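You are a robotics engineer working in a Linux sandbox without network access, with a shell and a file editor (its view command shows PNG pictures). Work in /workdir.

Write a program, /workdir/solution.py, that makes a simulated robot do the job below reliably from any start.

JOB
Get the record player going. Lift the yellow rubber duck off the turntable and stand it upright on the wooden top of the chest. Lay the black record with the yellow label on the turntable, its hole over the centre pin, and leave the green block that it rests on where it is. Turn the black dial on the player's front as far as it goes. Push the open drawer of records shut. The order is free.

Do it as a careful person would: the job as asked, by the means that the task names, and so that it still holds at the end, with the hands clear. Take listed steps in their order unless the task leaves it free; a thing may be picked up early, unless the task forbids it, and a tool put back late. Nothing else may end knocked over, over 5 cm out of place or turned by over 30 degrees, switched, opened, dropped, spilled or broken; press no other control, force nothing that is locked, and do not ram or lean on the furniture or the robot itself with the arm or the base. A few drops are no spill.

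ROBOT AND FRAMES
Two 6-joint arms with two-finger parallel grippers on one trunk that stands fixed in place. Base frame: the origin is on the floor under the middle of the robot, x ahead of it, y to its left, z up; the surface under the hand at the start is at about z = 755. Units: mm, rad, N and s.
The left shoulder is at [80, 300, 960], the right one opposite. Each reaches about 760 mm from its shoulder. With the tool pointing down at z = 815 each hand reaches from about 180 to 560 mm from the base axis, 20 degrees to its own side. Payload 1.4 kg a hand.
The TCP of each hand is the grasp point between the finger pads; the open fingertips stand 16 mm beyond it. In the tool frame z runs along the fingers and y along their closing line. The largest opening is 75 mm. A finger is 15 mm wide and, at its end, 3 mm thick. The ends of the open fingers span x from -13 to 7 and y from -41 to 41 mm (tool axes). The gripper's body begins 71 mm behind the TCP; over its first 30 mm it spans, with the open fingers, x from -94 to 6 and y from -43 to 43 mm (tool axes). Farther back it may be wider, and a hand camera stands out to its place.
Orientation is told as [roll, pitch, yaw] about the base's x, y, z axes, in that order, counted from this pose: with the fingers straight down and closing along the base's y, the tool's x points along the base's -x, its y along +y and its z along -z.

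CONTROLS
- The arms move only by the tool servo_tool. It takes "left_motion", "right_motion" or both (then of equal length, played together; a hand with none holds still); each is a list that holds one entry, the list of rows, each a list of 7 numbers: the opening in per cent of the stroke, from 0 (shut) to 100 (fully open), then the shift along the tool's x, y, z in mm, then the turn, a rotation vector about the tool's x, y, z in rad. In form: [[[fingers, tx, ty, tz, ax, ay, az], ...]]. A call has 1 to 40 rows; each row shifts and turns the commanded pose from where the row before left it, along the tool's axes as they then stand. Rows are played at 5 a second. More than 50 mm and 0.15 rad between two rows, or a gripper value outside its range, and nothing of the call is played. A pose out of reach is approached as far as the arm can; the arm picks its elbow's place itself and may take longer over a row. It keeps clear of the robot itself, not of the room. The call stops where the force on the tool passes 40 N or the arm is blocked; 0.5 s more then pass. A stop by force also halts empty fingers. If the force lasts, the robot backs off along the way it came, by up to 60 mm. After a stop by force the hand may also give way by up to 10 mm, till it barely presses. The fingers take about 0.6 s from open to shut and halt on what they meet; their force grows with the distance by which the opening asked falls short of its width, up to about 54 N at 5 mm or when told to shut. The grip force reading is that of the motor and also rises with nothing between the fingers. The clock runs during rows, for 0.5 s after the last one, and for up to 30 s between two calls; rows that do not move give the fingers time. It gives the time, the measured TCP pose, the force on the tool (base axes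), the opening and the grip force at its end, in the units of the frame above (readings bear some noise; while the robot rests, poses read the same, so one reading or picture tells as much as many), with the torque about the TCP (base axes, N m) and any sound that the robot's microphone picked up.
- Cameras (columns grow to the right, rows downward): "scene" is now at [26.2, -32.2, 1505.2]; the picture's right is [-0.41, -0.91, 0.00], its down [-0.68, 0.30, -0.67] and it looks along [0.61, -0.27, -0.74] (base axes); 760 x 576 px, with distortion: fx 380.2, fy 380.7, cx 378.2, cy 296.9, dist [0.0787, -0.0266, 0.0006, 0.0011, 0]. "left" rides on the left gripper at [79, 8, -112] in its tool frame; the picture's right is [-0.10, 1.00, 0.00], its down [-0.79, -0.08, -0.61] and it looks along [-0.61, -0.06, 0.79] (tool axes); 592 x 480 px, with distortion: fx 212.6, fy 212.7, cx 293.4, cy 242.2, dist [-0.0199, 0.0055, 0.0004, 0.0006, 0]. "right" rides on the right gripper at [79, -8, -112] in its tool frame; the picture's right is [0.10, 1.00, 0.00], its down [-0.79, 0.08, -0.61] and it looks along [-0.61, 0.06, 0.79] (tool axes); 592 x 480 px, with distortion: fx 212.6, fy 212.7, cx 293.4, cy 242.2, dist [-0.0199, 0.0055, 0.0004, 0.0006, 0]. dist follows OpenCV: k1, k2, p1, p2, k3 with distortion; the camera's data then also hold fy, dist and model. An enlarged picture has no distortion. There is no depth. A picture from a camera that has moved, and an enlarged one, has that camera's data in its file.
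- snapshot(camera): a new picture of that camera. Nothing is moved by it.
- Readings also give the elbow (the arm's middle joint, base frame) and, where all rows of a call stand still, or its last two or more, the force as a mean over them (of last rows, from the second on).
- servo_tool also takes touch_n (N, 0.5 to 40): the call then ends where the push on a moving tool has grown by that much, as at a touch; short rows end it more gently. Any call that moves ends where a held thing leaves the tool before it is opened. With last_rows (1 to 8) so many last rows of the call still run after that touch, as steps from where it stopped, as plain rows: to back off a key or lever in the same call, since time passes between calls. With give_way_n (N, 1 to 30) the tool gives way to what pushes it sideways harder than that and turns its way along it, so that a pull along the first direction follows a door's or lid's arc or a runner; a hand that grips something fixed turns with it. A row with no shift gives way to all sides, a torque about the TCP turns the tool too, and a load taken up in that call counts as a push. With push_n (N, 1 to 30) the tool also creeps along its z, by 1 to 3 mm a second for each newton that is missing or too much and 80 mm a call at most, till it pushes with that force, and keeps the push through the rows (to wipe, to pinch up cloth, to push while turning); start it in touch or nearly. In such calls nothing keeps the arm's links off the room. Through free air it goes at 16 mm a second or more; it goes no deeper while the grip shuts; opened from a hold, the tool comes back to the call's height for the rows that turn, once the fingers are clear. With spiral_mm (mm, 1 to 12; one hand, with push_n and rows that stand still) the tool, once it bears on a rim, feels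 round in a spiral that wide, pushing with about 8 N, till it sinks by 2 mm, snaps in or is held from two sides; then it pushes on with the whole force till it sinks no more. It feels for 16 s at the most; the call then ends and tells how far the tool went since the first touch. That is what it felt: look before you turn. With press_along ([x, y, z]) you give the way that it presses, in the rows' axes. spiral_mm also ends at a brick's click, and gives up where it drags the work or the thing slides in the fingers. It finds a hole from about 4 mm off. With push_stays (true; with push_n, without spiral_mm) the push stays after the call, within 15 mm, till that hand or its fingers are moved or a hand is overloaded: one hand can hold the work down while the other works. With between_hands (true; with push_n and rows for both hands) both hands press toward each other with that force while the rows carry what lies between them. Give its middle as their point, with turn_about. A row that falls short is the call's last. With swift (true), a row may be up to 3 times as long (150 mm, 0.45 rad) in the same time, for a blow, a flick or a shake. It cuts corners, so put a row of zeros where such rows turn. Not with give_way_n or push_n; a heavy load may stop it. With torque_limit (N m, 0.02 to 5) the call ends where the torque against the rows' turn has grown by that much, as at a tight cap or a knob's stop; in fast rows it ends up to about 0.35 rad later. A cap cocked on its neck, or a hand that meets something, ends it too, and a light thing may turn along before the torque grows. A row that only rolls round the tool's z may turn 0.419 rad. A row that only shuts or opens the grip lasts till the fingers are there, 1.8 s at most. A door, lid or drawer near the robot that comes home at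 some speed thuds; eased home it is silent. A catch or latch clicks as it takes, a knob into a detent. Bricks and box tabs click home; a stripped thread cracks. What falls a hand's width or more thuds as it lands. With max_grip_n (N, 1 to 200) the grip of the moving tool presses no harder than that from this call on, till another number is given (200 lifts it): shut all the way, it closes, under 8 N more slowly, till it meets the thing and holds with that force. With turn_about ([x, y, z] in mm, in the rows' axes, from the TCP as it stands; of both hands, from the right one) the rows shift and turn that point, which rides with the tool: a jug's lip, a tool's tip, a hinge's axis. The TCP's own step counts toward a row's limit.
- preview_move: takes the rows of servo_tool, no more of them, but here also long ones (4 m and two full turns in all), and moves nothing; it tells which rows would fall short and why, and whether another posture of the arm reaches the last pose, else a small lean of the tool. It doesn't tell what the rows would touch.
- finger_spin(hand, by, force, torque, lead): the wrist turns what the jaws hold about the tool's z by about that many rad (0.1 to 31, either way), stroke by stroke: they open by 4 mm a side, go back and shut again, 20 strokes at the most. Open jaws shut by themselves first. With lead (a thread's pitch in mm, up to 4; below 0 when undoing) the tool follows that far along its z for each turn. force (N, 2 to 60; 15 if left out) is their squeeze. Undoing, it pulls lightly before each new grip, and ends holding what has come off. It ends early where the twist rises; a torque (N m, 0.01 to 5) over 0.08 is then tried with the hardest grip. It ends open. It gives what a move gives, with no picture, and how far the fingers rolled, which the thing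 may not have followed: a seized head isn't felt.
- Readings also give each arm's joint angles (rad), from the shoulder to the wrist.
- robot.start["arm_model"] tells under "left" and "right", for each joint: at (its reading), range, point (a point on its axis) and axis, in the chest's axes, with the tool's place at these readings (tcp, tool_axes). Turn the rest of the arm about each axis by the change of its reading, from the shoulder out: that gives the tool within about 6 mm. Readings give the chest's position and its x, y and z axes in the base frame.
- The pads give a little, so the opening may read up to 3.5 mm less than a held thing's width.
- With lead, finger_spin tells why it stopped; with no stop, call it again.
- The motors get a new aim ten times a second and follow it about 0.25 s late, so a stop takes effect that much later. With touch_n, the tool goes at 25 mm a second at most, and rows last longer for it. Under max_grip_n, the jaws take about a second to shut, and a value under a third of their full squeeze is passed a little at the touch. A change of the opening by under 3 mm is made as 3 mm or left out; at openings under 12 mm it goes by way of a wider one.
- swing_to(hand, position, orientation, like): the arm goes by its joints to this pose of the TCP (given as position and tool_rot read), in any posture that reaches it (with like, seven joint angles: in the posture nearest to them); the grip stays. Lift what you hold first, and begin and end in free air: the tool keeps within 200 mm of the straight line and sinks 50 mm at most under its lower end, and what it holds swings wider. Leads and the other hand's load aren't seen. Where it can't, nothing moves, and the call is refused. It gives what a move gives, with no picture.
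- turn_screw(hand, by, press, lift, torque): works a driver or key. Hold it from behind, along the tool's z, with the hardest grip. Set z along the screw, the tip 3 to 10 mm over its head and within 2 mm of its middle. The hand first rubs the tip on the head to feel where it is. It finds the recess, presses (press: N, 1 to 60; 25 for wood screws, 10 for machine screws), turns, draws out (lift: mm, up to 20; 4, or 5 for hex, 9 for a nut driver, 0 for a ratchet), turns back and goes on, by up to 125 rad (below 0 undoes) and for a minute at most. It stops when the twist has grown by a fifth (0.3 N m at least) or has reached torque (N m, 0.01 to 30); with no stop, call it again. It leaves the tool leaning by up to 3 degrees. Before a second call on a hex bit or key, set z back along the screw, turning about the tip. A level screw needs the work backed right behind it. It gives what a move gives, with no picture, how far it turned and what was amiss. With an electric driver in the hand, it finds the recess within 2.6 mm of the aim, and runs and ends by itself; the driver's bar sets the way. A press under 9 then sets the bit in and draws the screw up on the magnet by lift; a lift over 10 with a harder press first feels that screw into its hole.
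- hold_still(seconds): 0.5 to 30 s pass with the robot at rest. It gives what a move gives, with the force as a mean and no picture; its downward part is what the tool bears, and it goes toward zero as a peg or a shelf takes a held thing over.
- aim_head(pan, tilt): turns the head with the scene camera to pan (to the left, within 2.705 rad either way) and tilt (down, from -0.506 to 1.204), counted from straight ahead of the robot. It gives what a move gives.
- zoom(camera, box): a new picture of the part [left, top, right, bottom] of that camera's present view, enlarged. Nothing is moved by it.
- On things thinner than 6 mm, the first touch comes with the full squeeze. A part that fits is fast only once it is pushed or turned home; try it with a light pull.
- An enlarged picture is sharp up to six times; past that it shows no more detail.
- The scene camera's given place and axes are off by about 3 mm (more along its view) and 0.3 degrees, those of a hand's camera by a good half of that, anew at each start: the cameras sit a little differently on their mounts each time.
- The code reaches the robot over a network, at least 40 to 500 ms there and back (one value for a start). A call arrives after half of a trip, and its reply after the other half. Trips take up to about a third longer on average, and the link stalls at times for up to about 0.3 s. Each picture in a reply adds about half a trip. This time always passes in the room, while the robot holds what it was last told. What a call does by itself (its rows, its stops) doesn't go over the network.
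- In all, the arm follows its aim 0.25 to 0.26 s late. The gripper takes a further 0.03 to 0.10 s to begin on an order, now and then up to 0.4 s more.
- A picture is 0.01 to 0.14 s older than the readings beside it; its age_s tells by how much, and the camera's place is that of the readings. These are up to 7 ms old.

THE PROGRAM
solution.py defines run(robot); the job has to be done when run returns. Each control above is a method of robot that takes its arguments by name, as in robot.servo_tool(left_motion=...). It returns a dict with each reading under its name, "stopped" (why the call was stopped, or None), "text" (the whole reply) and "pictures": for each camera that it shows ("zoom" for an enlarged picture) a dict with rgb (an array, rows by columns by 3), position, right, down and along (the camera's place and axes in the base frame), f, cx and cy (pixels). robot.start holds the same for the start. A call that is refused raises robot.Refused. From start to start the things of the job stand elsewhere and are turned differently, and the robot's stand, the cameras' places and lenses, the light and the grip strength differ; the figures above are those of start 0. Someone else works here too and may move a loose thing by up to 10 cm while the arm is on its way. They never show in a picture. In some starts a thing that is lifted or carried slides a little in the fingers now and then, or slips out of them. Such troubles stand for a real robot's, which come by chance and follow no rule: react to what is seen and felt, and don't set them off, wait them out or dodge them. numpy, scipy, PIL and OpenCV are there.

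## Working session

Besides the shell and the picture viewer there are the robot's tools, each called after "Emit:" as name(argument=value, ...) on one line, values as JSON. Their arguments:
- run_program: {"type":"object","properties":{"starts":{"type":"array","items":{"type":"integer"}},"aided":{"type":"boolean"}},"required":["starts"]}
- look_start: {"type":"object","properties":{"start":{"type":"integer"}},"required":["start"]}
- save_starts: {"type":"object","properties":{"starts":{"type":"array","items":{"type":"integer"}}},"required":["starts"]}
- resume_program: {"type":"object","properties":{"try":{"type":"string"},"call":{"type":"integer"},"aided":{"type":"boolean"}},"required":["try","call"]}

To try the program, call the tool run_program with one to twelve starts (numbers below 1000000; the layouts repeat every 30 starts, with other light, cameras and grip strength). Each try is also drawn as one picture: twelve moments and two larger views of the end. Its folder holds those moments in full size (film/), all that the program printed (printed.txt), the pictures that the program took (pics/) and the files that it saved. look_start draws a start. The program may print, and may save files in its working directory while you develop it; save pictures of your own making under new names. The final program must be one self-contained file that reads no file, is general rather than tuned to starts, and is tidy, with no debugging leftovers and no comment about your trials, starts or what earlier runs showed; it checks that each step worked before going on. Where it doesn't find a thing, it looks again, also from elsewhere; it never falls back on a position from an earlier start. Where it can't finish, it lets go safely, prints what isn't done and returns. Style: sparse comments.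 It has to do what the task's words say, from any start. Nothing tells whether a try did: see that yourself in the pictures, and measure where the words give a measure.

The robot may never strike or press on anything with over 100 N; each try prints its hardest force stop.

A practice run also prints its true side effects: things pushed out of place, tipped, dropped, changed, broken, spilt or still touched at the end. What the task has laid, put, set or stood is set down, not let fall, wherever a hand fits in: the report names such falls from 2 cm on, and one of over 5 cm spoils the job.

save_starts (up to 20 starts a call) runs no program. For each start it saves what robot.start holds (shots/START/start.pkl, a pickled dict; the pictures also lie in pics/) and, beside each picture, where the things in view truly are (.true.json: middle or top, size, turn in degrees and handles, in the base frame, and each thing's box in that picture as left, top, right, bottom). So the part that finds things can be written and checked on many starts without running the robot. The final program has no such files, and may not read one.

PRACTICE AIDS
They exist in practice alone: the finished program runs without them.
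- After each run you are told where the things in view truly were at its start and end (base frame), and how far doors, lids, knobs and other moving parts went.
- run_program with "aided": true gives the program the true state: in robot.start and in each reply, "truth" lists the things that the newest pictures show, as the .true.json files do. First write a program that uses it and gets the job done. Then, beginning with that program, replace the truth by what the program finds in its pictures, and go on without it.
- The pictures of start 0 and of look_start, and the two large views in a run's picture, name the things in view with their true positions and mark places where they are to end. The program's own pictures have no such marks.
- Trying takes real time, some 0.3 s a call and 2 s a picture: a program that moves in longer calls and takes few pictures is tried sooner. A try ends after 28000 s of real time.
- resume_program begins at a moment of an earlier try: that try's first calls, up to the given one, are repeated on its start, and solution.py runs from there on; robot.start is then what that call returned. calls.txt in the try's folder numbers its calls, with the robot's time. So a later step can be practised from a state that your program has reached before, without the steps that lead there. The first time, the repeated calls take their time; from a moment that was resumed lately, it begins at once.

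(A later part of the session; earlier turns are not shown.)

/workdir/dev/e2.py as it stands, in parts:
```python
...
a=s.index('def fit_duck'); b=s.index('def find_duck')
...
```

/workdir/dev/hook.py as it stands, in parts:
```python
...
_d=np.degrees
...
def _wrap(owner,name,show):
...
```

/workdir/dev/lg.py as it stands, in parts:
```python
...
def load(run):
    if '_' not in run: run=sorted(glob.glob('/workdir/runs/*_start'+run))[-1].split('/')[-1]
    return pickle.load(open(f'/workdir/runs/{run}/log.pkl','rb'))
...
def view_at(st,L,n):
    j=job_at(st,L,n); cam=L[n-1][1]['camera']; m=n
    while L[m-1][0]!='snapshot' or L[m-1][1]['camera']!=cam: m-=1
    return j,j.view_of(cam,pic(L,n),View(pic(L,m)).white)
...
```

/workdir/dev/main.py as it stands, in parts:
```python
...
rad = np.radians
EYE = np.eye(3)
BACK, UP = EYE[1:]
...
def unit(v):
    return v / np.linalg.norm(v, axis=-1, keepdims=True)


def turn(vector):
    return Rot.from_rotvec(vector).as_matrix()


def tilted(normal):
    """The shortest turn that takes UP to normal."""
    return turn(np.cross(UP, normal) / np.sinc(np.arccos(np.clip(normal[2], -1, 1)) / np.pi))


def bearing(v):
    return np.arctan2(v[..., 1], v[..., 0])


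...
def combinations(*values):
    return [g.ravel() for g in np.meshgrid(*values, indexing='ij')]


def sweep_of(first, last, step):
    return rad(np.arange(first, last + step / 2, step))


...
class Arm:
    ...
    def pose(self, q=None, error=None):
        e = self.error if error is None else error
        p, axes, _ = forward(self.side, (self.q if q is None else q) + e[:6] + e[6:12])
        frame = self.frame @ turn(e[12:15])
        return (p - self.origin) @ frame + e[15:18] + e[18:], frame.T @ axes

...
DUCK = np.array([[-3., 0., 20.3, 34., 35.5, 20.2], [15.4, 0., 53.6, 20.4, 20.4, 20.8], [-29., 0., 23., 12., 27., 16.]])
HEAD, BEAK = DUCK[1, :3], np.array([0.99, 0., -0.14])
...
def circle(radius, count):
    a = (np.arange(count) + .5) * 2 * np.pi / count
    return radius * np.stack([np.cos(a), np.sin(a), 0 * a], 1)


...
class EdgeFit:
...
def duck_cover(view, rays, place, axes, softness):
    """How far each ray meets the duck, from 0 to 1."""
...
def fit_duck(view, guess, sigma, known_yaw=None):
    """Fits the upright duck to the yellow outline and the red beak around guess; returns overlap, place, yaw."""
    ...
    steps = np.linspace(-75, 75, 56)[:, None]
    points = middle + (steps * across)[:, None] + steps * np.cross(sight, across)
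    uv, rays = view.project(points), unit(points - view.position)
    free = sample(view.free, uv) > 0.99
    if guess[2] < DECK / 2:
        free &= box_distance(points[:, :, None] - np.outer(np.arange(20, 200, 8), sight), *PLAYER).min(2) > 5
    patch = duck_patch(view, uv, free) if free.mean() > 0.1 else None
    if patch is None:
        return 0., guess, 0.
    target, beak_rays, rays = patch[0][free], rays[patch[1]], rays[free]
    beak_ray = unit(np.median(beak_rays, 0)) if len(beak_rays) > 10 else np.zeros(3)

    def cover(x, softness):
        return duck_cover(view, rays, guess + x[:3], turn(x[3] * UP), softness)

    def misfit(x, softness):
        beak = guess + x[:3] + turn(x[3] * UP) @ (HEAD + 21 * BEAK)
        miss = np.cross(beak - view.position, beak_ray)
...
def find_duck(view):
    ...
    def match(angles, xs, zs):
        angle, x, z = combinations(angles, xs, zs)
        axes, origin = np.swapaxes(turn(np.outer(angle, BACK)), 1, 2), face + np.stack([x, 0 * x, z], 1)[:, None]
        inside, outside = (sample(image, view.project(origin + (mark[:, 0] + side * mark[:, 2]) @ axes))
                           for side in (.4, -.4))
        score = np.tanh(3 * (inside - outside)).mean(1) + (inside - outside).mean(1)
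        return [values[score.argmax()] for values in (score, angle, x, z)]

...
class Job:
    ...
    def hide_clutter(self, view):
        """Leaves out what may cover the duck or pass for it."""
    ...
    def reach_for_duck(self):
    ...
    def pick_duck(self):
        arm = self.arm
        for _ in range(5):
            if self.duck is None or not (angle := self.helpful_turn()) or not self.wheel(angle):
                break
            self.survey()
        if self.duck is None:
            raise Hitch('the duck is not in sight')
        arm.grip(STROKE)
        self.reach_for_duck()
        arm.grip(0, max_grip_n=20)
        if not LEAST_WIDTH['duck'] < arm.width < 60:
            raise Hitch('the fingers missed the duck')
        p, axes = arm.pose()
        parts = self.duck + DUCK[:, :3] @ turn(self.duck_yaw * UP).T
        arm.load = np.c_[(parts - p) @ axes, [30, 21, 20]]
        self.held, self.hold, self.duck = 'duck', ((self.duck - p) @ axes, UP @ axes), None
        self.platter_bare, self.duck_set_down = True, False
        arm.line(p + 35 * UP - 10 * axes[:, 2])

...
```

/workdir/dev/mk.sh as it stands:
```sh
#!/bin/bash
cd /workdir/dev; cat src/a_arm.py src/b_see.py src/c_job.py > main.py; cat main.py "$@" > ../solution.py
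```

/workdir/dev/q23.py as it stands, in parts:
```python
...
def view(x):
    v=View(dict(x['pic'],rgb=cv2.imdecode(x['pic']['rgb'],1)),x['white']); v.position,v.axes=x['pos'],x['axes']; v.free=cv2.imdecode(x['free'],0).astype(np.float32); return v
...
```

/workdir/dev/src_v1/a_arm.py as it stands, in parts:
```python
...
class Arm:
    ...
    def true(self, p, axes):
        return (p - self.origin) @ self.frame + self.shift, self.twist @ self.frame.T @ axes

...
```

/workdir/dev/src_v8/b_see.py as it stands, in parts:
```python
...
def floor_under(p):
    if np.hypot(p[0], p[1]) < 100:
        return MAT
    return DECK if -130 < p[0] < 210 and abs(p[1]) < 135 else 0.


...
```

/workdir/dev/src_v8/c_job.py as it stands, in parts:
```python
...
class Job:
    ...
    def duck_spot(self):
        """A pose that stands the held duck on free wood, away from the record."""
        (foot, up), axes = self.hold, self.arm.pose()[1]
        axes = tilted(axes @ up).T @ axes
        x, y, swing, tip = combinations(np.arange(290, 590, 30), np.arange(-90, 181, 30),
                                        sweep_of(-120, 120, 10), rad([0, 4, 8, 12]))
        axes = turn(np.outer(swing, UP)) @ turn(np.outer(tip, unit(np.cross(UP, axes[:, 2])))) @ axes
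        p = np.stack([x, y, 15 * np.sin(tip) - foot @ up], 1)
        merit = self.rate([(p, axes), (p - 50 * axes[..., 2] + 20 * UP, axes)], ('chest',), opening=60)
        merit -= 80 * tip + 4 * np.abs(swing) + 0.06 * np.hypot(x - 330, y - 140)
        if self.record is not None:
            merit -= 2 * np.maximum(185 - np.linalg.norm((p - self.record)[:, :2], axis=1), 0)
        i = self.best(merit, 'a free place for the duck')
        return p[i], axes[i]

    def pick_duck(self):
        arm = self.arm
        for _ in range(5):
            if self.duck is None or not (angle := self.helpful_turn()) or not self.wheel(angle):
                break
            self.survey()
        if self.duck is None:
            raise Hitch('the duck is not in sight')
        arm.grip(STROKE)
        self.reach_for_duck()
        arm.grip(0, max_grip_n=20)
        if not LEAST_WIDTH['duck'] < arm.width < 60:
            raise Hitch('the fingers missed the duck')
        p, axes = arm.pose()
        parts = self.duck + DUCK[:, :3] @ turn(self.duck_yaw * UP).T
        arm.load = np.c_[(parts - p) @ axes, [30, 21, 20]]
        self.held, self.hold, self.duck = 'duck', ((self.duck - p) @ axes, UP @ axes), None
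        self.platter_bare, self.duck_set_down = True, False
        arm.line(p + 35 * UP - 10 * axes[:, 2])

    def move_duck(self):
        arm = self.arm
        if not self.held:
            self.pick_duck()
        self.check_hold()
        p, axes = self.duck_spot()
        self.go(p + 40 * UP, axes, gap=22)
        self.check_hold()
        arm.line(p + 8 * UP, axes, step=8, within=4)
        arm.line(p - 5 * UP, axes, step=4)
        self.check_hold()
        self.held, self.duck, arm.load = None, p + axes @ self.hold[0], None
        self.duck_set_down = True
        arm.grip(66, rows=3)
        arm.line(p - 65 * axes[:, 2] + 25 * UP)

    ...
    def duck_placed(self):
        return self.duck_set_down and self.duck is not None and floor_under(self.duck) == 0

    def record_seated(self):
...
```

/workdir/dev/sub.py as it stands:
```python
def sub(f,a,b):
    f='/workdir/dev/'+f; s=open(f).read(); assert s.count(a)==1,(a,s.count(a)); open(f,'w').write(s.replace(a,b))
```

View /workdir/dev/t.jpg

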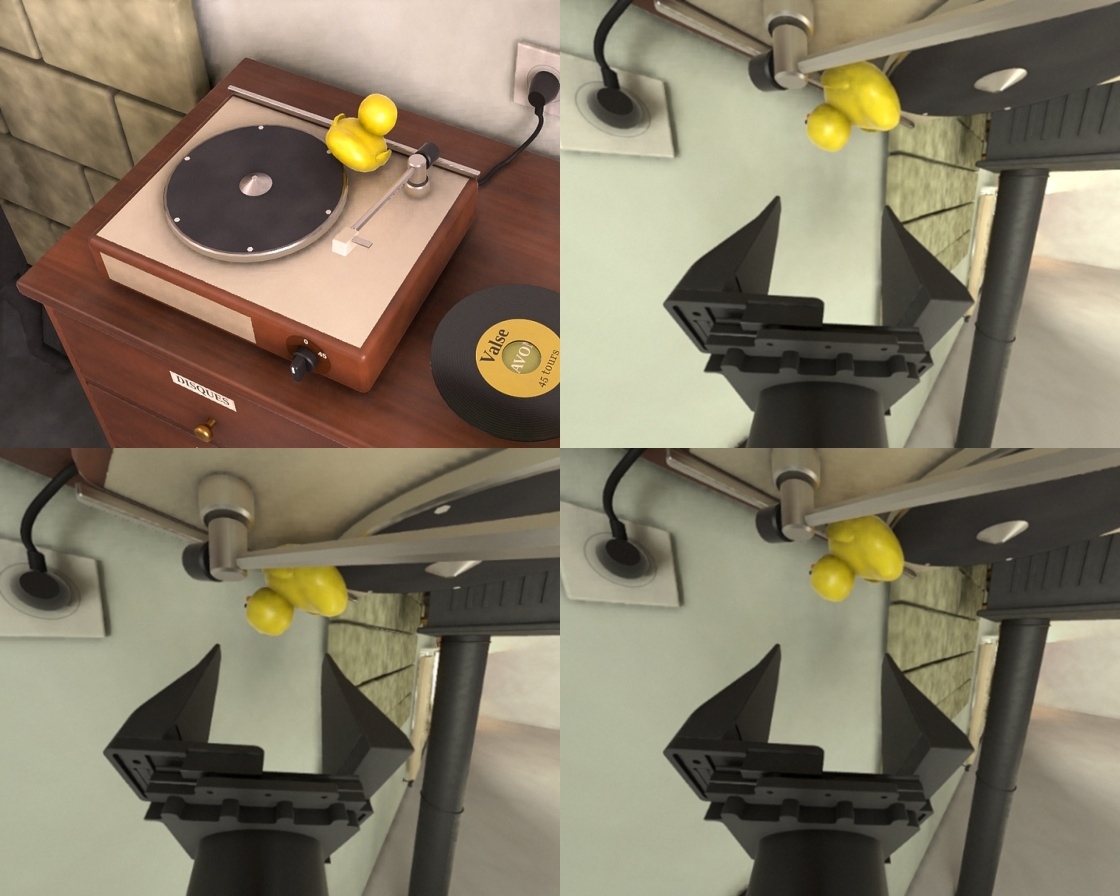

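```bash
cd /workdir/dev; diff -rq src src_v8; ./mk.sh hook.py
```

```text
(no output)
```

Emit:
resume_program(try="035_start316", call=42, aided=true)

```text
start 316: the program ran to its end; ended at 346 s after 163 calls; force stops 0; side effects: none; picture: runs/037_start316/film.png
truly, at the start (base frame, mm): rubber duck middle [728.0, -205.0, 879.0], turned -39.0 degrees; valse record middle [448.0, -325.0, 818.0], turned -51.0 degrees; turntable top [751.0, -159.0, 841.0], turned -141.0 degrees; record player dial middle [547.0, -136.0, 797.0], turned to 0.0 degrees (shut 0.0, open 60.0); records drawer middle [703.0, -122.0, 629.0], slid to 70.0 (shut 0.0, open 299.0); block of soap middle [448.0, -325.0, 787.0], turned -51.0 degrees; tone arm middle [649.0, -280.0, 871.0], turned to -13.6 degrees (shut -14.0, open 0.0); tone arm pivot middle [683.0, -323.0, 856.0], turned to 0.0 degrees (shut 0.0, open 36.0); cards drawer middle [410.0, -446.0, 629.0], slid to 0.0 (shut 0.0, open 299.0); record player middle [720.0, -184.0, 799.0], turned -141.0 degrees; turntable middle [751.0, -159.0, 836.0], turned to 0.0 degrees (shut 0.0, open 360.0); tango record middle [598.0, -143.0, 592.0], turned -43.0 degrees; record player plug middle [743.0, -517.0, 857.0], turned -141.0 degrees; maps drawer middle [410.0, -446.0, 477.0], slid to 0.0 (shut 0.0, open 299.0); java record middle [716.0, -292.0, 592.0], turned 145.0 degrees
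truly, at the end (base frame, mm): rubber duck middle [575.0, -475.0, 795.0], turned -73.0 degrees; music chest top top [608.0, -348.0, 757.0], turned -141.0 degrees; valse record middle [751.0, -160.0, 842.0], turned 136.0 degrees; turntable top [751.0, -159.0, 841.0], turned 24.0 degrees; record player dial middle [547.0, -136.0, 797.0], turned to 60.0 degrees (shut 0.0, open 60.0); records drawer middle [747.0, -177.0, 629.0], slid to -0.0 (shut 0.0, open 299.0); record player plug middle [743.0, -517.0, 857.0], turned -141.0 degrees; block of soap middle [448.0, -325.0, 787.0], turned -51.0 degrees; tone arm pivot middle [683.0, -323.0, 856.0], turned to 8.5 degrees (shut 0.0, open 36.0); tone arm middle [656.0, -276.0, 872.0], turned to -13.7 degrees (shut -14.0, open 0.0); record player cord middle [740.0, -436.0, 774.0]; cards drawer middle [410.0, -446.0, 629.0], slid to 0.0 (shut 0.0, open 299.0)
truly, parts that move: record player dial turns from 0 (shut) to 60 (open) degrees: 0 at the start, 0 to 60 on the way, 60 at the end; records drawer slides from 0 (shut) to 299 (open) mm: 70 at the start, -0 to 70 on the way, -0 at the end; tone arm turns from -14 (shut) to 0 (open) degrees: -13.6 at the start, -13.7 to -13.6 on the way, -13.7 at the end; tone arm pivot turns from 0 (shut) to 36 (open) degrees: 0 at the start, 0 to 8.5 on the way, 8.5 at the end; cards drawer slides from 0 (shut) to 299 (open) mm: 0 at the start, 0 to 0 on the way, 0 at the end; turntable turns from 0 (shut) to 360 (open) degrees: 0 at the start, -4.2 to 2351.4 on the way, 2351.4 at the end; maps drawer slides from 0 (shut) to 299 (open) mm: 0 at the start, 0 to 0 on the way, 0 at the end; candles drawer slides from 0 (shut) to 299 (open) mm: 0 at the start, 0 to 0 on the way, 0 at the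 end
Hitch: the duck is not where it was.
Hitch: the duck is not where it was.
Hitch: the right hand did not get to its place.
Done.
```

```bash
cd /workdir/dev; ./mk.sh; D=$(ls -d ../runs/*_start316 | tail -1); echo $D; grep -n "duck\|Hitch" $D/dev.txt | grep -v "zoom scene" | cut -c1-150 | head -40; sed -n '/def hide_balls/,/def hide_gripper/p' src/b_see.py
```

```text
../runs/037_start316
1: TRUE duck [ 83 100 111] y90 t28 TRUE record [340 -60  61] y90 t0 TRUE dial 0 TRUE drawer -0 TRUE soap [340 -60  30] y90 t0 TRUE pivot 0 TRUE arm -1
10:find_duck 0.86 [ 77.  104.9  70.8] 41 [1.1s]
12:fit_duck 0.87 [ 78.6 104.1  71.1] 38 
15:survey duck [ 78.6 104.1  71.1] 38 record [339.8 -59.6  61.7] n [-0.   0.1] drawer 0.0 [2.4s]
30:  #14 t122 grip<pick_duck<move_duck<attem 1 p [296.9  29.4 226.8] F [-1  4  1] T [ 5  0 -3] w 74.9 0 q [-42  63 128  75  50 -42]  
31:best the duck -20
32:  #15 t125 go<reach_for_duck<pick_duck<mo 12 p [140.3  59.7 189.5] F [ 3 -2  0] T [-6 -9  8] w 74.9 0 q [  1  74 132   5 163  16]  
33:  #16 t126 settle<go<reach_for_duck<pick_ 1 p [139.6  64.9 189.9] F [ 5 -5 -1] T [-4 -3  2] w 74.9 0 q [  0  75 131   4 162  16]  
35:  #17 snapshot right sight_player<sight_duck<reach_ 
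38:fit_duck 0.72 [ 79.6 105.4  70.9] 28 
39:find_duck 0.74 [ 85.6 104.4  69.7] 24 
40:best the duck -31
41:  #18 t129 line<reach_for_duck<pick_duck< 3 p [130.   77.7 162.3] F [ 9 -8  0] T [ 5  2 -2] w 74.9 0 q [ -1  87 117  11 161  16]  
42:  #19 t130 settle<line<reach_for_duck<pic 1 p [130.9  78.8 155.1] F [ 8 -7  0] T [ 2 -2  1] w 74.9 0 q [ -1  89 116  11 162  16]  
43:  #20 t131 settle<line<reach_for_duck<pic 1 p [131.5  81.  155.4] F [ 6 -6 -1] T [ 2  7 -1] w 74.9 0 q [ -1  89 115  12 162  16]  
44:  #21 t132 settle<line<reach_for_duck<pic 1 p [131.2  81.7 156. ] F [ 8 -7 -1] T [ 2 12 -3] w 74.9 0 q [ -1  90 114  13 162  15]  
45:  #22 t132 settle<line<reach_for_duck<pic 1 p [129.9  84.3 159.4] F [0 1 2] T [-3 -2  4] w 74.9 0 q [ -1  89 114  11 162  15]  
46:  #23 snapshot right sight_player<sight_duck<reach_ 
48:fit_duck 0.65 [ 85.8 105.6  69.4] 28 
49:find_duck 0.00 None 0 
50:Hitch: the duck is not where it was.
58:find_duck 0.86 [ 76.9 104.9  70.8] 41 [1.2s]
60:fit_duck 0.87 [ 78.6 104.1  71.1] 38 
61:survey duck [ 78.6 104.1  71.1] 38 record [339.8 -59.8  61.9] n [-0.   0.1] drawer 0.0 [2.5s]
63:  #29 t140 grip<pick_duck<move_duck<attem 1 p [298.2 115.5 335.3] F [-3  4  0] T [ 1  0 -9] w 74.9 0 q [-25  29 160   1 156  -1]  
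64:best the duck -19
65:  #30 t142 go<reach_for_duck<pick_duck<mo 8 p [139.4  62.1 190.9] F [ 6 -5 -1] T [-2 -6  9] w 74.9 0 q [  1  75 131   5 162  16]  
66:  #31 t143 settle<go<reach_for_duck<pick_ 1 p [139.   65.5 194.3] F [ 6 -4  0] T [-3 -5  3] w 74.9 0 q [  0  75 130   5 162  16]  
68:  #32 snapshot right sight_player<sight_duck<reach_ 
71:fit_duck 0.74 [ 79.4 105.2  70.8] 28 
72:find_duck 0.75 [ 84.8 104.1  69.9] 23 
73:best the duck -32
74:  #33 t146 line<reach_for_duck<pick_duck< 3 p [129.6  76.9 163.1] F [ 4 -4  0] T [  1  -2 -10] w 74.9 0 q [  0  87 117  11 162  16]  
75:  #34 t147 settle<line<reach_for_duck<pic 1 p [132.3  81.7 155.6] F [ 9 -9 -1] T [11  1 -2] w 74.9 0 q [ -1  89 116  12 161  16]  
76:  #35 t148 settle<line<reach_for_duck<pic 1 p [129.7  79.3 155.6] F [ 4 -3  0] T [0 8 2] w 74.9 0 q [  0  89 115  12 162  16]  
77:  #36 t149 settle<line<reach_for_duck<pic 1 p [130.5  80.5 156.9] F [-2  3  1] T [ -4  -8 -12] w 74.9 0 q [ -1  89 115  12 161  16]  
78:  #37 t149 settle<line<reach_for_duck<pic 1 p [130.4  79.9 155. ] F [ 6 -4 -1] T [2 5 3] w 74.9 0 q [ -1  89 115  13 162  16]  
79:  #38 snapshot right sight_player<sight_duck<reach_ 
81:fit_duck 0.63 [ 84.9 105.5  69.7] 25 
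82:find_duck 0.00 None 0 
    def hide_balls(self, centres, radii):
        depth = (centres - self.position) @ self.axes[:, 2]
        for uv, d, r in zip(self.project(centres), depth, radii):
            if d > 1.5 * r:
                cv2.circle(self.free, (int(uv[0]), int(uv[1])), int(self.focal[0] * (r + 4) / d), 0, -1)

    def hide_hull(self, points):
        points = points[unit(points - self.position) @ self.axes[:, 2] > 0.2]
        if len(points) > 2:
            cv2.fillConvexPoly(self.free, cv2.convexHull(self.project(points).astype(np.int32)), 0)

    def hide_gripper(self, p, axes, width):
```

```bash
cd /workdir/dev; grep -o -H "TRUE duck \[[^]]*\] y[-0-9]* t[0-9][0-9]\+" ../runs/*/dev.txt | sed 's/..\/runs\///; s/.dev.txt:TRUE duck//' ; sed -n '/^def duck_cover/,/^def duck_patch/p' src/b_see.py; grep -n "duck_yaw\|fit_duck\|find_duck" src/*.py hook.py lg.py | cut -c1-170
```

```text
016_start15 [ 86 104 110] y-143 t14
016_start2 [122 -13  96] y72 t131
019_start14 [122 -63 109] y22 t59
021_start11 [ 55   2 124] y167 t11
021_start11 [ 54   0 125] y168 t12
022_start15 [-43  18 127] y-95 t29
022_start3 [708 -30 677] y-159 t48
022_start3 [ 903 -118  676] y158 t48
022_start3 [266 -17 254] y-126 t64
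022_start3 [554  -3 146] y42 t101
037_start316 [ 83 100 111] y90 t28
def duck_cover(view, rays, place, axes, softness):
    """How far each ray meets the duck, from 0 to 1."""
    eye, local, depth = (view.position - place) @ axes, rays @ axes, []
    for part in DUCK:
        a, b = (eye - part[:3]) / part[3:], unit(local / part[3:])
        depth.append((1 - np.sqrt(np.maximum(a @ a - (b @ a) ** 2, 0))) * part[3:].mean())
    return 0.5 + 0.5 * np.tanh(np.max(depth, 0) / softness)


def duck_patch(view, uv, free):
src/b_see.py:318:def fit_duck(view, guess, sigma, known_yaw=None):
src/b_see.py:357:def find_duck(view):
src/b_see.py:365:                found.append(fit_duck(view, guess, 15))
src/c_job.py:24:        self.duck, self.duck_yaw = None, 0.
src/c_job.py:143:        overlap, place, _ = find_duck(self.hide_clutter(view))
src/c_job.py:146:            overlap, place, yaw = fit_duck(close, place, 10)
src/c_job.py:148:                self.duck, self.duck_yaw, self.platter_bare = place, yaw, floor_under(place) < MAT
src/c_job.py:210:            own = (points - self.duck) @ turn(self.duck_yaw * UP)
src/c_job.py:341:            self.duck, self.duck_yaw = turn(angle * UP) @ self.duck, self.duck_yaw + angle
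src/c_job.py:389:        facing = turn(self.duck_yaw * UP)
src/c_job.py:439:        found = fit_duck(view, before, 1, self.duck_yaw)
src/c_job.py:441:            found = max(found, find_duck(view), key=lambda f: f[0])
src/c_job.py:444:        _, self.duck, self.duck_yaw = found
src/c_job.py:476:        parts = self.duck + DUCK[:, :3] @ turn(self.duck_yaw * UP).T
hook.py:37:            _LOG.append((k,kw,_pack(out),tag,dict(origin=a.origin,frame=a.frame,error=a.error,doubt=a.doubt,load=a.load,**{n:getattr(_J[0],n) for n in('duck','
hook.py:58:_wrap(_G,'find_duck',lambda a,r:'%.2f %s %.0f'%(r[0],r[1],_d(r[2])))
hook.py:59:_wrap(_G,'fit_duck',lambda a,r:'%.2f %s %.0f'%(r[0],r[1],_d(r[2])) if a[2]!=15 else '')
hook.py:63:_wrap(Job,'survey',lambda a,r:'duck %s %.0f record %s n %s drawer %.1f'%(a[0].duck,_d(a[0].duck_yaw),a[0].record,_d(a[0].record_normal[:2]),a[0].drawer))
lg.py:21:    for k in ('duck','duck_yaw','record','block','drawer'): setattr(j,k,S[k])
```

```bash
cd /workdir/dev; python - <<'E'
from sub import sub
f='src/b_see.py'
sub(f,'''def fit_duck(view, guess, sigma, known_yaw=None):
    """Fits the upright duck to the yellow outline and the red beak around guess; returns overlap, place, yaw."""
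    if known_yaw is None:
        yaws, yaw_sigma, least_area = sweep_of(0, 315, 45), np.inf, 330
    else:
        yaws, yaw_sigma, least_area = known_yaw + sweep_of(-80, 80, 40), 0.5, 120
    middle = guess + 35 * UP
''','''def fit_duck(view, guess, sigma, known=None, may_lean=False):
    """Fits the duck to the yellow outline and the red beak around guess; returns overlap, place, axes."""
    if known is None:
        known, yaws, yaw_sigma, least_area = EYE, sweep_of(0, 315, 45), np.inf, 330
    else:
        yaws, yaw_sigma, least_area = sweep_of(-80, 80, 40), 0.5, 120
    middle = guess + 35 * known[:, 2]
''')
sub(f,"        return 0., guess, 0.\n","        return 0., guess, known\n")
s=open(f).read(); a=s.index("    def cover(x, softness):"); b=s.index("def find_duck")
s=s[:a]+'''    def pose(x):
        axes = turn([*x[4:], 0]) @ known @ turn(x[3] * UP)
        return guess + x[:3] + (known - axes) @ DUCK[0, :3], axes

    def misfit(x, softness):
        leaning, x = len(x) > 4, np.r_[x, 0, 0][:6]
        place, axes = pose(x)
        miss = np.cross(place + axes @ (HEAD + 21 * BEAK) - view.position, beak_ray)
        prior = x / [sigma, sigma, 1 + leaning, yaw_sigma, 0.3, 0.3]
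        return np.r_[duck_cover(view, rays, place, axes, softness) - target, prior, 4 * miss / np.sqrt(miss @ miss + 200)]

    def solve(x, softness):
        return least_squares(misfit, x, x_scale=[1, 1, 1, .05, .05, .05][:len(x)], max_nfev=12, args=(softness,))

    def search(starts):
        rough = sorted((solve(x, 3.) for x in starts), key=lambda r: r.cost)
        place, axes = pose(np.r_[min((solve(r.x, 1.5) for r in rough[:3]), key=lambda r: r.cost).x, 0, 0][:6])
        model = duck_cover(view, rays, place, axes, 1.)
        return np.minimum(model, target).sum() / max(np.maximum(model, target).sum(), least_area), place, axes

    found = search([0, 0, 0, yaw] for yaw in yaws)
    if may_lean and 0.45 < found[0] < 0.89:
        other = search([0, 0, 0, yaw, *lean[:2]] for yaw in yaws[::2] for lean in circle(0.5, 4))
        return other if other[0] > found[0] + 0.03 else found
    return found


'''+s[b:]
open(f,'w').write(s)
sub(f,"def find_duck(view):\n    found = [(0., None, 0.)]","def find_duck(view):\n    found = [(0., None, EYE)]")
f='src/c_job.py'
sub(f,"self.duck, self.duck_yaw = None, 0.\n        self.platter_bare = self.duck_set_down = False","self.duck, self.duck_axes = None, EYE\n        self.platter_bare = self.duck_handled = self.duck_set_down = False")
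sub(f,"overlap, place, yaw = fit_duck(close, place, 10)","overlap, place, axes = fit_duck(close, place, 10, may_lean=self.duck_handled)")
sub(f,"self.duck, self.duck_yaw, self.platter_bare = place, yaw,","self.duck, self.duck_axes, self.platter_bare = place, axes,")
sub(f,"own = (points - self.duck) @ turn(self.duck_yaw * UP)","own = (points - self.duck) @ self.duck_axes")
sub(f,"self.duck, self.duck_yaw = turn(angle * UP) @ self.duck, self.duck_yaw + angle","self.duck, self.duck_axes = turn(angle * UP) @ self.duck, turn(angle * UP) @ self.duck_axes")
sub(f,"facing = turn(self.duck_yaw * UP)","facing = self.duck_axes")
sub(f,"found = fit_duck(view, before, 1, self.duck_yaw)","found = fit_duck(view, before, 1, self.duck_axes, self.duck_handled)")
sub(f,"_, self.duck, self.duck_yaw = found","_, self.duck, self.duck_axes = found")
sub(f,"DUCK[:, :3] @ turn(self.duck_yaw * UP).T","DUCK[:, :3] @ self.duck_axes.T")
sub(f,"        self.reach_for_duck()\n","        self.reach_for_duck()\n        self.duck_handled = True\n")
sub('hook.py',"'duck','duck_yaw',","'duck','duck_axes',")
sub('hook.py',"_wrap(_G,'find_duck',lambda a,r:'%.2f %s %.0f'%(r[0],r[1],_d(r[2])))","_yt=lambda A:'y%.0f t%.0f'%(_d(bearing(A[:,0])),_d(np.arccos(min(A[2,2],1))))\n_wrap(_G,'find_duck',lambda a,r:'%.2f %s %s'%(r[0],r[1],_yt(r[2])))")
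sub('hook.py',"_wrap(_G,'fit_duck',lambda a,r:'%.2f %s %.0f'%(r[0],r[1],_d(r[2]))","_wrap(_G,'fit_duck',lambda a,r:'%.2f %s %s'%(r[0],r[1],_yt(r[2]))")
sub('hook.py',"'duck %s %.0f record %s n %s drawer %.1f'%(a[0].duck,_d(a[0].duck_yaw),","'duck %s %s record %s n %s drawer %.1f'%(a[0].duck,_yt(a[0].duck_axes),")
sub('lg.py',"    for k in ('duck','duck_yaw','record','block','drawer'): setattr(j,k,S[k])","    for k in ('duck','record','block','drawer'): setattr(j,k,S[k])\n    j.duck_axes=S['duck_axes'] if 'duck_axes' in S else turn(S['duck_yaw']*UP)")
E
cat src/a_arm.py src/b_see.py src/c_job.py > main.py
cat > q29.py <<'E'
from lg import *
import re,time
for run in sys.argv[1:]:
    try: st,L=load(run)
    except Exception as e: print(run,e); continue
    txt=open(f'/workdir/runs/{run}/dev.txt').read().split('\n'); true=None; last=None; cnt=0
    for l in txt:
        m=re.search(r'TRUE duck \[([^]]*)\] y(\S+) t(\d+)',l)
        if m: true=(np.array(m[1].split(),float),int(m[3])); cnt=0
        m=re.match(r'\s+#(\d+) (zoom scene spot_duck|snapshot right sight_player<sight_duck)',l)
        if not m or true is None or true[1]<8 or cnt>5: continue
        n=int(m[1]); cnt+=1
        try:
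            if 'zoom' in m[2]:
                j,v=view_at(st,L,n); v=j.hide_clutter(v); g=find_duck(v)[1]; t=time.time(); r0=fit_duck(v,g,10); r=fit_duck(v,g,10,None,True)
            else:
                L[n-1][4]['error']=L[n][4]['error']; j,v=view_at(st,L,n); v=j.hide_clutter(v); t=time.time(); r0=fit_duck(v,last[1],1,last[2]); r=fit_duck(v,last[1],1,last[2],True)
        except Exception as e: print(run,n,repr(e)); continue
        last=r
        print(run,n,m[2][:10],'true t',true[1],'| %.2f'%r0[0],r0[1]+37.6*r0[2][:,2]-true[0],'| %.2f'%r[0],r[1]+37.6*r[2][:,2]-true[0],'t%.0f'%d(np.arccos(min(1,r[2][2,2]))),'head',r[1]+r[2]@HEAD,'%.1fs'%(time.time()-t))
E
python q29.py 037_start316 019_start14 022_start15 021_start11 016_start15 016_start2
```

```text
037_start316 6 zoom scene true t 28 | 0.87 [-4.1  4.3 -2.4] | 0.92 [-3.9  6.  -4.8] t25 head [ 85.4 125.  115.8] 2.5s
037_start316 17 snapshot r true t 28 | 0.93 [-3.4  6.1 -2.2] | 0.93 [-3.4  6.1 -2.2] t25 head [ 88.3 124.4 117.8] 0.3s
037_start316 23 snapshot r true t 28 | 0.91 [-3.1  5.3 -0.5] | 0.91 [-3.1  5.3 -0.5] t25 head [ 89.9 123.1 119.2] 0.3s
037_start316 28 zoom scene true t 28 | 0.87 [-4.1  4.3 -2.4] | 0.92 [-3.9  6.  -4.8] t25 head [ 85.5 125.  115.8] 1.6s
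037_start316 32 snapshot r true t 28 | 0.93 [-3.6  5.8 -2.6] | 0.93 [-3.6  5.8 -2.6] t25 head [ 87.4 124.4 117.5] 0.3s
037_start316 38 snapshot r true t 28 | 0.89 [-3.7  5.  -1. ] | 0.89 [-3.7  5.  -1. ] t25 head [ 87.9 123.4 119. ] 1.0s
019_start14 53 zoom scene true t 59 | 0.77 [-16.1   5.8  -0.3] | 0.91 [-3.   6.5 -9.8] t59 head [140.9 -57.9  95.8] 1.6s
019_start14 57 zoom scene true t 59 | 0.76 [-16.2   5.6  -0.3] | 0.90 [ -3.3   6.6 -10. ] t59 head [140.5 -57.8  95.2] 1.4s
019_start14 61 zoom scene true t 59 | 0.77 [-16.2   5.8  -0.3] | 0.91 [-3.1  6.5 -9.8] t59 head [140.7 -58.2  95.7] 1.5s
019_start14 67 snapshot r true t 59 | 0.65 [-3.2  3.3 -8.4] | 0.78 [-2.8  2.2 -7. ] t77 head [139.2 -61.5  92.4] 1.1s
019_start14 72 zoom scene true t 59 | 0.75 [-16.2   5.7  -0.4] | 0.90 [ -3.2   6.6 -10. ] t59 head [140.7 -57.5  95.2] 2.0s
019_start14 76 zoom scene true t 59 | 0.77 [-16.2   5.8  -0.3] | 0.91 [ -3.2   6.6 -10. ] t59 head [140.6 -57.9  95.4] 1.9s
016_start15 46 zoom scene true t 14 | 0.83 [-2.6  4.6 -1.3] | 0.92 [-4.   3.8 -2.3] t18 head [ 67.5  95.7 119.3] 1.3s
016_start15 49 snapshot r true t 14 | 0.89 [-4.2 -0.4 -0.8] | 0.89 [-4.2 -0.4 -0.8] t18 head [ 69.6  88.7 120.2] 0.4s
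016_start15 51 snapshot r true t 14 | 0.89 [-4.4 -1.9  0.1] | 0.89 [-4.4 -1.9  0.1] t18 head [ 69.2  87.3 121.2] 1.2s
016_start2 45 zoom scene true t 131 | 0.71 [ 0.4 -4.5 12.6] | 0.87 [  6.9 -10.9  10.2] t42 head [137.8 -21.  126.4] 1.6s
016_start2 48 snapshot r true t 131 | 0.78 [  7.2 -12.4   9.6] | 0.84 [  8.8 -14.5   8.7] t57 head [144.2 -27.9 122.4] 1.1s
016_start2 53 zoom scene true t 131 | 0.73 [ 3.9 -3.6 12.5] | 0.87 [  7.  -10.9  10.2] t43 head [137.9 -21.  126.3] 1.6s
016_start2 56 snapshot r true t 131 | 0.78 [  7.2 -12.3   9.6] | 0.85 [  8.4 -14.5   9. ] t56 head [144.  -27.8 122.5] 1.0s
016_start2 61 zoom scene true t 131 | 0.70 [ 0.4 -4.7 12.6] | 0.87 [  7.  -10.9  10.2] t43 head [137.9 -21.  126.3] 1.5s
016_start2 64 snapshot r true t 131 | 0.78 [  7.1 -12.4   9.5] | 0.85 [  8.3 -14.7   8.9] t57 head [143.6 -28.4 122.7] 1.2s
```

```bash
cd /workdir/dev; cat > q30.py <<'E'
from lg import *
import re,time
from multiprocessing import Pool
def one(run):
    out=[]
    st,L=load(run)
    txt=open(f'/workdir/runs/{run}/dev.txt').read().split('\n'); true=None; cnt=0
    for l in txt:
        m=re.search(r'TRUE duck \[([^]]*)\] y(\S+) t(\d+)',l)
        if m: true=(np.array(m[1].split(),float),int(m[3]),float(m[2])); cnt=0
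        m=re.match(r'\s+#(\d+) (zoom scene spot_duck|snapshot right sight_player<sight_duck)',l)
        if not m or true is None: continue
        n=int(m[1])
        if 'zoom' in m[2]:
            cnt+=1
            if cnt>1: continue
            j,v=view_at(st,L,n); v=j.hide_clutter(v); g=true[0]-37.6*UP+[1,2,0]; a=(v,g,10,None)
        else:
            L[n-1][4]['error']=L[n][4]['error']; j,v=view_at(st,L,n); v=j.hide_clutter(v); a=(v,j.duck,1,j.duck_axes)
        r0=fit_duck(*a); r=fit_duck(*a,True) if r0[0]<.89 else r0
        h=true[0]-37.6*UP+turn(rad(true[2])*UP)@HEAD
        out.append((run,n,m[2][:4],r0[0],r[0],d(np.arccos(min(1,r[2][2,2]))),r0[1]+r0[2]@HEAD-h,r[1]+r[2]@HEAD-h,true[0][2]))
    return out
runs=[f.split('/')[-2] for f in sorted(glob.glob('/workdir/runs/02[789]*/log.pkl')+glob.glob('/workdir/runs/033*/log.pkl'))]
R=sum(Pool(2).map(one,runs),[])
for k in('zoom','snap'):
    S=[r for r in R if r[2]==k]; print(k,len(S),np.percentile([100*r[3] for r in S],[0,5,25,50]),sum(r[3]<.89 for r in S))
    for r in S:
        if r[5]>0.5: print('  ',r[0],r[1],'%.2f %.2f t%.0f'%r[3:6],r[6],r[7],r[8])
E
OMP_NUM_THREADS=1 python q30.py
```

```text
zoom 120 [69.3 89.5 91.  91.6] 5
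snap 91 [77.9 86.4 90.3 91.3] 12
```

```bash
cd /workdir/dev; python - <<'E'
from sub import sub
f='src/b_see.py'
sub(f,"known=None, may_lean=False):","known=None, may_lean=True):")
sub(f,"found.append(fit_duck(view, guess, 15))","found.append(fit_duck(view, guess, 15, may_lean=False))")
sub(f,'''        return np.r_[duck_cover(view, rays, place, axes, softness) - target, prior, 4 * miss / np.sqrt(miss @ miss + 200)]
''','''        cover = duck_cover(view, rays, place, axes, softness)
        return np.r_[cover - target, prior, 4 * miss / np.sqrt(miss @ miss + 200)]
''')
f='src/c_job.py'
sub(f,"self.platter_bare = self.duck_handled = self.duck_set_down","self.platter_bare = self.duck_set_down")
sub(f,", may_lean=self.duck_handled)",")")
sub(f,"self.duck_axes, self.duck_handled)","self.duck_axes)")
sub(f,"        self.duck_handled = True\n","")
sub(f,'''        (foot, up), axes = self.hold, self.arm.pose()[1]
        axes = tilted(axes @ up).T @ axes
        x, y, swing, tip = combinations(np.arange(290, 590, 30), np.arange(-90, 181, 30),
                                        sweep_of(-120, 120, 10), rad([0, 4, 8, 12]))
        axes = turn(np.outer(swing, UP)) @ turn(np.outer(tip, unit(np.cross(UP, axes[:, 2])))) @ axes
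        p = np.stack([x, y, 15 * np.sin(tip) - foot @ up], 1)
''','''        (foot, own), axes = self.hold, self.arm.pose()[1]
        axes = tilted(axes @ own[:, 2]).T @ axes
        x, y, swing, tip = combinations(np.arange(290, 590, 30), np.arange(-90, 181, 30),
                                        sweep_of(-120, 120, 10), rad([0, 4, 8, 12]))
        dip = tip + max(rad(10) + np.arcsin(axes[2, 2]), 0)
        axes = turn(np.outer(swing, UP)) @ turn(np.outer(dip, unit(np.cross(UP, axes[:, 2])))) @ axes
        up = UP @ axes @ own
        sole = (up @ DUCK[:, :3].T - np.linalg.norm(up[:, None] * DUCK[:, 3:], axis=2)).min(1)
        p = np.stack([x, y, -sole - axes[:, 2] @ foot], 1)
''')
sub(f,"((self.duck - p) @ axes, UP @ axes), None","((self.duck - p) @ axes, axes.T @ self.duck_axes), None")
sub(f,'''        self.held, self.duck, arm.load = None, p + axes @ self.hold[0], None
        self.duck_set_down = True
''','''        self.held, arm.load, self.duck_set_down = None, None, True
        self.duck, self.duck_axes = p + axes @ self.hold[0], axes @ self.hold[1]
''')
sub(f,'''        return self.duck_set_down and self.duck is not None and floor_under(self.duck) == 0
''','''        on_wood = self.duck is not None and floor_under(self.duck) == 0
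        return self.duck_set_down and on_wood and self.duck_axes[2, 2] > np.cos(rad(20))
''')
E
./mk.sh hook.py
```

```text
(no output)
```

Emit:
resume_program(try="035_start316", call=42, aided=true)

```text
start 316: the program ran to its end; ended at 343 s after 137 calls; force stops 0; side effects: none; picture: runs/038_start316/film.png
truly, at the start (base frame, mm): rubber duck middle [728.0, -205.0, 879.0], turned -39.0 degrees; valse record middle [448.0, -325.0, 818.0], turned -51.0 degrees; turntable top [751.0, -159.0, 841.0], turned -141.0 degrees; record player dial middle [547.0, -136.0, 797.0], turned to 0.0 degrees (shut 0.0, open 60.0); records drawer middle [703.0, -122.0, 629.0], slid to 70.0 (shut 0.0, open 299.0); block of soap middle [448.0, -325.0, 787.0], turned -51.0 degrees; tone arm middle [649.0, -280.0, 871.0], turned to -13.6 degrees (shut -14.0, open 0.0); tone arm pivot middle [683.0, -323.0, 856.0], turned to 0.0 degrees (shut 0.0, open 36.0); cards drawer middle [410.0, -446.0, 629.0], slid to 0.0 (shut 0.0, open 299.0); record player middle [720.0, -184.0, 799.0], turned -141.0 degrees; turntable middle [751.0, -159.0, 836.0], turned to 0.0 degrees (shut 0.0, open 360.0); tango record middle [598.0, -143.0, 592.0], turned -43.0 degrees; record player plug middle [743.0, -517.0, 857.0], turned -141.0 degrees; maps drawer middle [410.0, -446.0, 477.0], slid to 0.0 (shut 0.0, open 299.0); java record middle [716.0, -292.0, 592.0], turned 145.0 degrees
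truly, at the end (base frame, mm): rubber duck middle [555.0, -467.0, 795.0], turned -65.0 degrees; music chest top top [608.0, -348.0, 757.0], turned -141.0 degrees; valse record middle [752.0, -159.0, 842.0], turned 174.0 degrees; turntable top [751.0, -159.0, 841.0], turned 57.0 degrees; record player dial middle [547.0, -136.0, 797.0], turned to 60.0 degrees (shut 0.0, open 60.0); records drawer middle [747.0, -177.0, 629.0], slid to -0.0 (shut 0.0, open 299.0); record player plug middle [743.0, -517.0, 857.0], turned -141.0 degrees; block of soap middle [448.0, -325.0, 787.0], turned -51.0 degrees; tone arm pivot middle [683.0, -323.0, 856.0], turned to 0.0 degrees (shut 0.0, open 36.0); tone arm middle [649.0, -280.0, 872.0], turned to -13.7 degrees (shut -14.0, open 0.0); record player cord middle [740.0, -436.0, 774.0]; cards drawer middle [410.0, -446.0, 629.0], slid to 0.0 (shut 0.0, open 299.0)
truly, parts that move: record player dial turns from 0 (shut) to 60 (open) degrees: 0 at the start, 0 to 60 on the way, 60 at the end; records drawer slides from 0 (shut) to 299 (open) mm: 70 at the start, -0 to 70 on the way, -0 at the end; tone arm turns from -14 (shut) to 0 (open) degrees: -13.6 at the start, -13.7 to -13.6 on the way, -13.7 at the end; tone arm pivot turns from 0 (shut) to 36 (open) degrees: 0 at the start, 0 to 0 on the way, 0 at the end; cards drawer slides from 0 (shut) to 299 (open) mm: 0 at the start, 0 to 0 on the way, 0 at the end; turntable turns from 0 (shut) to 360 (open) degrees: 0 at the start, -0.2 to 2879.7 on the way, 2879.7 at the end; maps drawer slides from 0 (shut) to 299 (open) mm: 0 at the start, 0 to 0 on the way, 0 at the end; candles drawer slides from 0 (shut) to 299 (open) mm: 0 at the start, 0 to 0 on the way, 0 at the end
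Hitch: the right hand did not get to its place.
Done.
```

```bash
cd /workdir/dev; ./mk.sh; D=$(ls -d ../runs/*_start316 | tail -1); echo $D; grep -n "duck\|Hitch" $D/dev.txt | grep -v "zoom scene" | cut -c1-150 | head -42
```

```text
../runs/038_start316
1: TRUE duck [ 83 100 111] y90 t28 TRUE record [340 -60  61] y90 t0 TRUE dial 0 TRUE drawer -0 TRUE soap [340 -60  30] y90 t0 TRUE pivot 0 TRUE arm -1
10:find_duck 0.86 [ 77.  104.8  70.8] y41 t0 [1.8s]
12:fit_duck 0.93 [66.1 95.9 72.3] y88 t26 [1.1s]
15:survey duck [66.1 95.9 72.3] y88 t26 record [339.8 -59.6  61.6] n [-0.   0.1] drawer 0.0 [4.8s]
30:  #14 t131 grip<pick_duck<move_duck<attem 1 p [297.6  28.9 227.4] F [ 1 -3  1] T [ 5 -4 -4] w 74.9 0 q [-43  63 128  75  50 -42]  
31:best the duck -43
32:  #15 t141 go<reach_for_duck<pick_duck<mo 9 p [153.6  83.9 195.3] F [ 5 -4  0] T [0 1 6] w 74.9 0 q [-14  78 127   3 125  29]  
33:  #16 t142 settle<go<reach_for_duck<pick_ 1 p [154.8  85.2 183. ] F [ 5 -7  0] T [ 3 -5 -5] w 74.9 0 q [-14  80 127   3 124  30]  
34:  #17 t142 settle<go<reach_for_duck<pick_ 1 p [157.4  88.5 182.8] F [ 6 -7  0] T [-1  7 -1] w 74.9 0 q [-15  80 127   3 125  29]  
35:  #18 t143 settle<go<reach_for_duck<pick_ 1 p [157.6  88.2 183.2] F [ 1 -1  1] T [ 1 -1  3] w 74.9 0 q [-15  80 127   3 125  29]  
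36:  #19 t144 settle<go<reach_for_duck<pick_ 1 p [157.6  88.2 183.2] F [ 1 -1  1] T [-3 -4  4] w 74.9 0 q [-15  80 127   3 125  29]  
38:  #20 snapshot right sight_player<sight_duck<reach_ 
41:fit_duck 0.92 [66.3 95.  74.3] y81 t26 
42:best the duck -44
43:  #21 t147 line<reach_for_duck<pick_duck< 5 p [124.1  97.1 153.5] F [ 6 -6  0] T [4 3 5] w 74.9 0 q [-12  98 106   8 127  30]  
44:  #22 t148 settle<line<reach_for_duck<pic 1 p [125.4 100.3 147.3] F [ 6 -6  1] T [3 7 4] w 74.9 0 q [-12 100 103  10 127  29]  
45:  #23 t148 settle<line<reach_for_duck<pic 1 p [125.6 100.9 146.4] F [ 1 -3  1] T [-5 -4  5] w 74.9 0 q [-12 100 103  10 127  29]  
46:  #24 t149 settle<line<reach_for_duck<pic 1 p [125.8 100.7 146. ] F [ 4 -6  1] T [0 2 3] w 74.9 0 q [-12 100 103  10 127  29]  
47:  #25 t150 settle<line<reach_for_duck<pic 1 p [126.7 101.7 146.1] F [ 5 -6  0] T [ 4  0 -5] w 74.9 0 q [-12 100 103  10 127  29]  
48:  #26 snapshot right sight_player<sight_duck<reach_ 
50:fit_duck 0.90 [63.7 94.5 79.7] y85 t31 
51:  #27 t154 line<reach_for_duck<pick_duck< 15 p [ 85.5 116.3 127.4] F [ 7 -7  1] T [6 4 6] w 74.9 0 q [ -9 129  56  27 129  31]  
52:  #28 t155 settle<line<reach_for_duck<pic 1 p [ 86.8 118.6 121.1] F [ 11 -10   1] T [9 8 6] w 74.9 0 q [ -9 132  52  28 130  31]  
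53:  #29 t156 settle<line<reach_for_duck<pic 1 p [ 87.6 120.7 119.8] F [10 -9  1] T [ 5 10 -1] w 74.9 0 q [-10 132  53  27 130  30]  
54:  #30 t157 settle<line<reach_for_duck<pic 1 p [ 87.4 119.7 119.2] F [ 10 -10   1] T [ 8 12 -1] w 74.9 0 q [-10 132  53  27 129  31]  
55:  #31 t158 settle<line<reach_for_duck<pic 1 p [ 85.9 119.8 119.3] F [-4  5  1] T [-7 -3  0] w 74.9 0 q [ -9 132  54  26 130  30]  
56:  #32 t161 grip<pick_duck<move_duck<attem 1 p [ 86.9 117.8 115.6] F [-10   9   2] T [ -6 -17  -5] w 42.2 17 q [ -9 131  55  26 129  30]  
57:  #33 t162 line<pick_duck<move_duck<attem 4 p [ 98.3 108.1 143. ] F [ 0 -1 -1] T [ 5  8 -6] w 42.2 16 q [-10 118  69  28 129  30]  
58:best a free place for the duck 34
59:duck_spot [320.  150.   46.9] az 134 pitch 40 yz -7.4 [3.0s]
61:  #34 t172 go<move_duck<attempt 20 p [323.7 144.3  81.2] F [ 3 -4 -1] T [3 8 4] w 41.9 17 q [-34  77 154   7 140 -30]  
62:  #35 t173 settle<go<move_duck<attempt 1 p [321.8 146.9  84. ] F [ 4 -6  0] T [-3 -4  4] w 41.9 16 q [-34  77 154   6 140 -30]  
64:  #36 t175 line<move_duck<attempt 4 p [324.3 143.8  51.5] F [0 1 2] T [ -9 -10  -1] w 41.9 16 q [-34  83 157  -2 140 -29]  
65:  #37 t175 settle<line<move_duck<attempt 1 p [322.  145.3  47.6] F [ 4 -5  1] T [6 0 3] w 41.9 16 q [-34  84 156  -3 140 -29]  
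66:  #38 t176 settle<line<move_duck<attempt 2 p [318.6 146.8  50.9] F [ 0  2 -3] T [-5  2  2] w 41.9 16 q [-34  84 156  -4 140 -28]  
67:  #39 t177 settle<line<move_duck<attempt 1 p [320.  147.9  54.1] F [ 0  0 -2] T [ 5  4 -6] w 41.9 16 q [-34  84 156  -4 140 -29]  
68:  #40 t178 line<move_duck<attempt 4 p [322.  147.   41.9] F [ 0 -3  2] T [-1 -4  5] w 41.9 16 q [-34  86 157  -6 140 -29]  
69:  #41 t180 grip<move_duck<attempt 3 p [320.6 148.6  43.6] F [-1  0  1] T [-10  -3  -1] w 65.9 0 q [-34  86 157  -7 140 -29]  
70:  #42 t182 line<move_duck<attempt 6 p [356.8 110.9 114.4] F [-2  4 -1] T [ 7  4 -8] w 65.9 0 q [-36  55 179   2 138 -31]  
72:  #44 snapshot scene scan<survey<attempt  TRUE duck [345 118  38] y76 t0
78:find_duck 0.89 [345.3 118.8   0.5] y76 t0 [1.1s]
80:fit_duck 0.92 [345.7 118.4   0.8] y74 t0 
```

```bash
cd /workdir/dev; grep -B14 -A2 "Hitch" ../runs/038_start316/dev.txt | cut -c1-170; echo; grep -B7 "did not get" ../runs/037_start316/dev.txt | cut -c1-170; grep -c "did not get" ../runs/0[23]*/dev.txt ../runs/03[045]*/printed.txt | grep -v ":0"
```

```text
fit_player 100/168 [ 0.1  0.5 -0.1] [ 0.3 -0.4  2.8] strain 1 
fit_player 105/168 [ 0.1  0.7 -0.1] [ 0.3 -0.4  2.2] strain 0 
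learn [  2  -3   1 -64  15 -12   0   2   1   2  -1  -1  -7   0   0] [ 10.1 -13.    5.1  -0.3   0.2  -0.7] 
  #75 snapshot scene sight_hold<place_record<lay_re 
  #76 zoom scene sight_hold<place_record<lay_re 
sight_hold [20.  -0.8 76. ] 
best the turntable 14
  #77 t247 go<place_record<lay_record<att 4 p [ 28.2 -82.  144.8] F [ 1  0 -2] T [-4 -6  2] w 1.3 57 q [  51  119  103  -28  238 -135]  
  #78 t247 settle<go<place_record<lay_rec 1 p [ 28.  -77.8 148.2] F [ 7 -2 -1] T [-7  6  2] w 1.3 57 q [  50  120  101  -27  238 -135]  
  #79 t248 settle<go<place_record<lay_rec 1 p [ 28.5 -75.9 149.1] F [ 6 -1 -1] T [ 1 -1 -2] w 1.3 57 q [  50  120  101  -27  238 -136]  
  #80 t249 settle<go<place_record<lay_rec 1 p [ 28.3 -75.9 149. ] F [ 6 -1  0] T [ 0 -1 -1] w 1.3 57 q [  50  120  101  -27  238 -136]  
  #81 t250 settle<go<place_record<lay_rec 1 p [ 28.3 -75.9 149. ] F [ 6 -1  0] T [-2 -4  2] w 1.3 57 q [  50  120  101  -27  238 -136]  
  #82 swing_to anchor<settle<go<place_record< [-0.454, -0.649, 0.0, 2.4, 0.901, 1.567, -0.002] None []
anchor [ 2. -3.  4.  4. -2.  0.] 
Hitch: the right hand did not get to its place.
best the turntable 14
best the turntable 30

  #104 t255 line<place_record<lay_record<a 2 p [ 28.1 -79.7 130.2] F [ 6 -1  2] T [-5 -4  6] w 1.3 56 q [  51  124  102  -34  238 -136]  
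  #105 t256 settle<line<place_record<lay_r 1 p [ 29.3 -78.4 123.6] F [10 -2  3] T [-4  0  9] w 1.3 57 q [  51  125  102  -35  238 -136]  
  #106 t256 settle<line<place_record<lay_r 1 p [ 30.  -77.3 122.5] F [ 0  0 -1] T [-8 -2  1] w 1.3 57 q [  50  125  102  -34  238 -136]  
  #107 t257 settle<line<place_record<lay_r 1 p [ 30.2 -76.8 122.4] F [4 0 0] T [-5  2  0] w 1.3 57 q [  50  125  102  -34  238 -135]  
  #108 t258 settle<line<place_record<lay_r 1 p [ 30.7 -76.6 122.3] F [ 7 -1  2] T [-5  0  1] w 1.3 57 q [  50  125  102  -34  238 -136]  
  #109 swing_to anchor<settle<line<place_recor [-0.454, -0.649, 0.0, 2.4, 0.901, 1.567, -0.002] None []
anchor [ 1. -3.  5. -3. -3.  0.] 
Hitch: the right hand did not get to its place.
../runs/031_start210/dev.txt:5
../runs/037_start316/dev.txt:1
../runs/038_start316/dev.txt:1
../runs/030_start210/printed.txt:5
```

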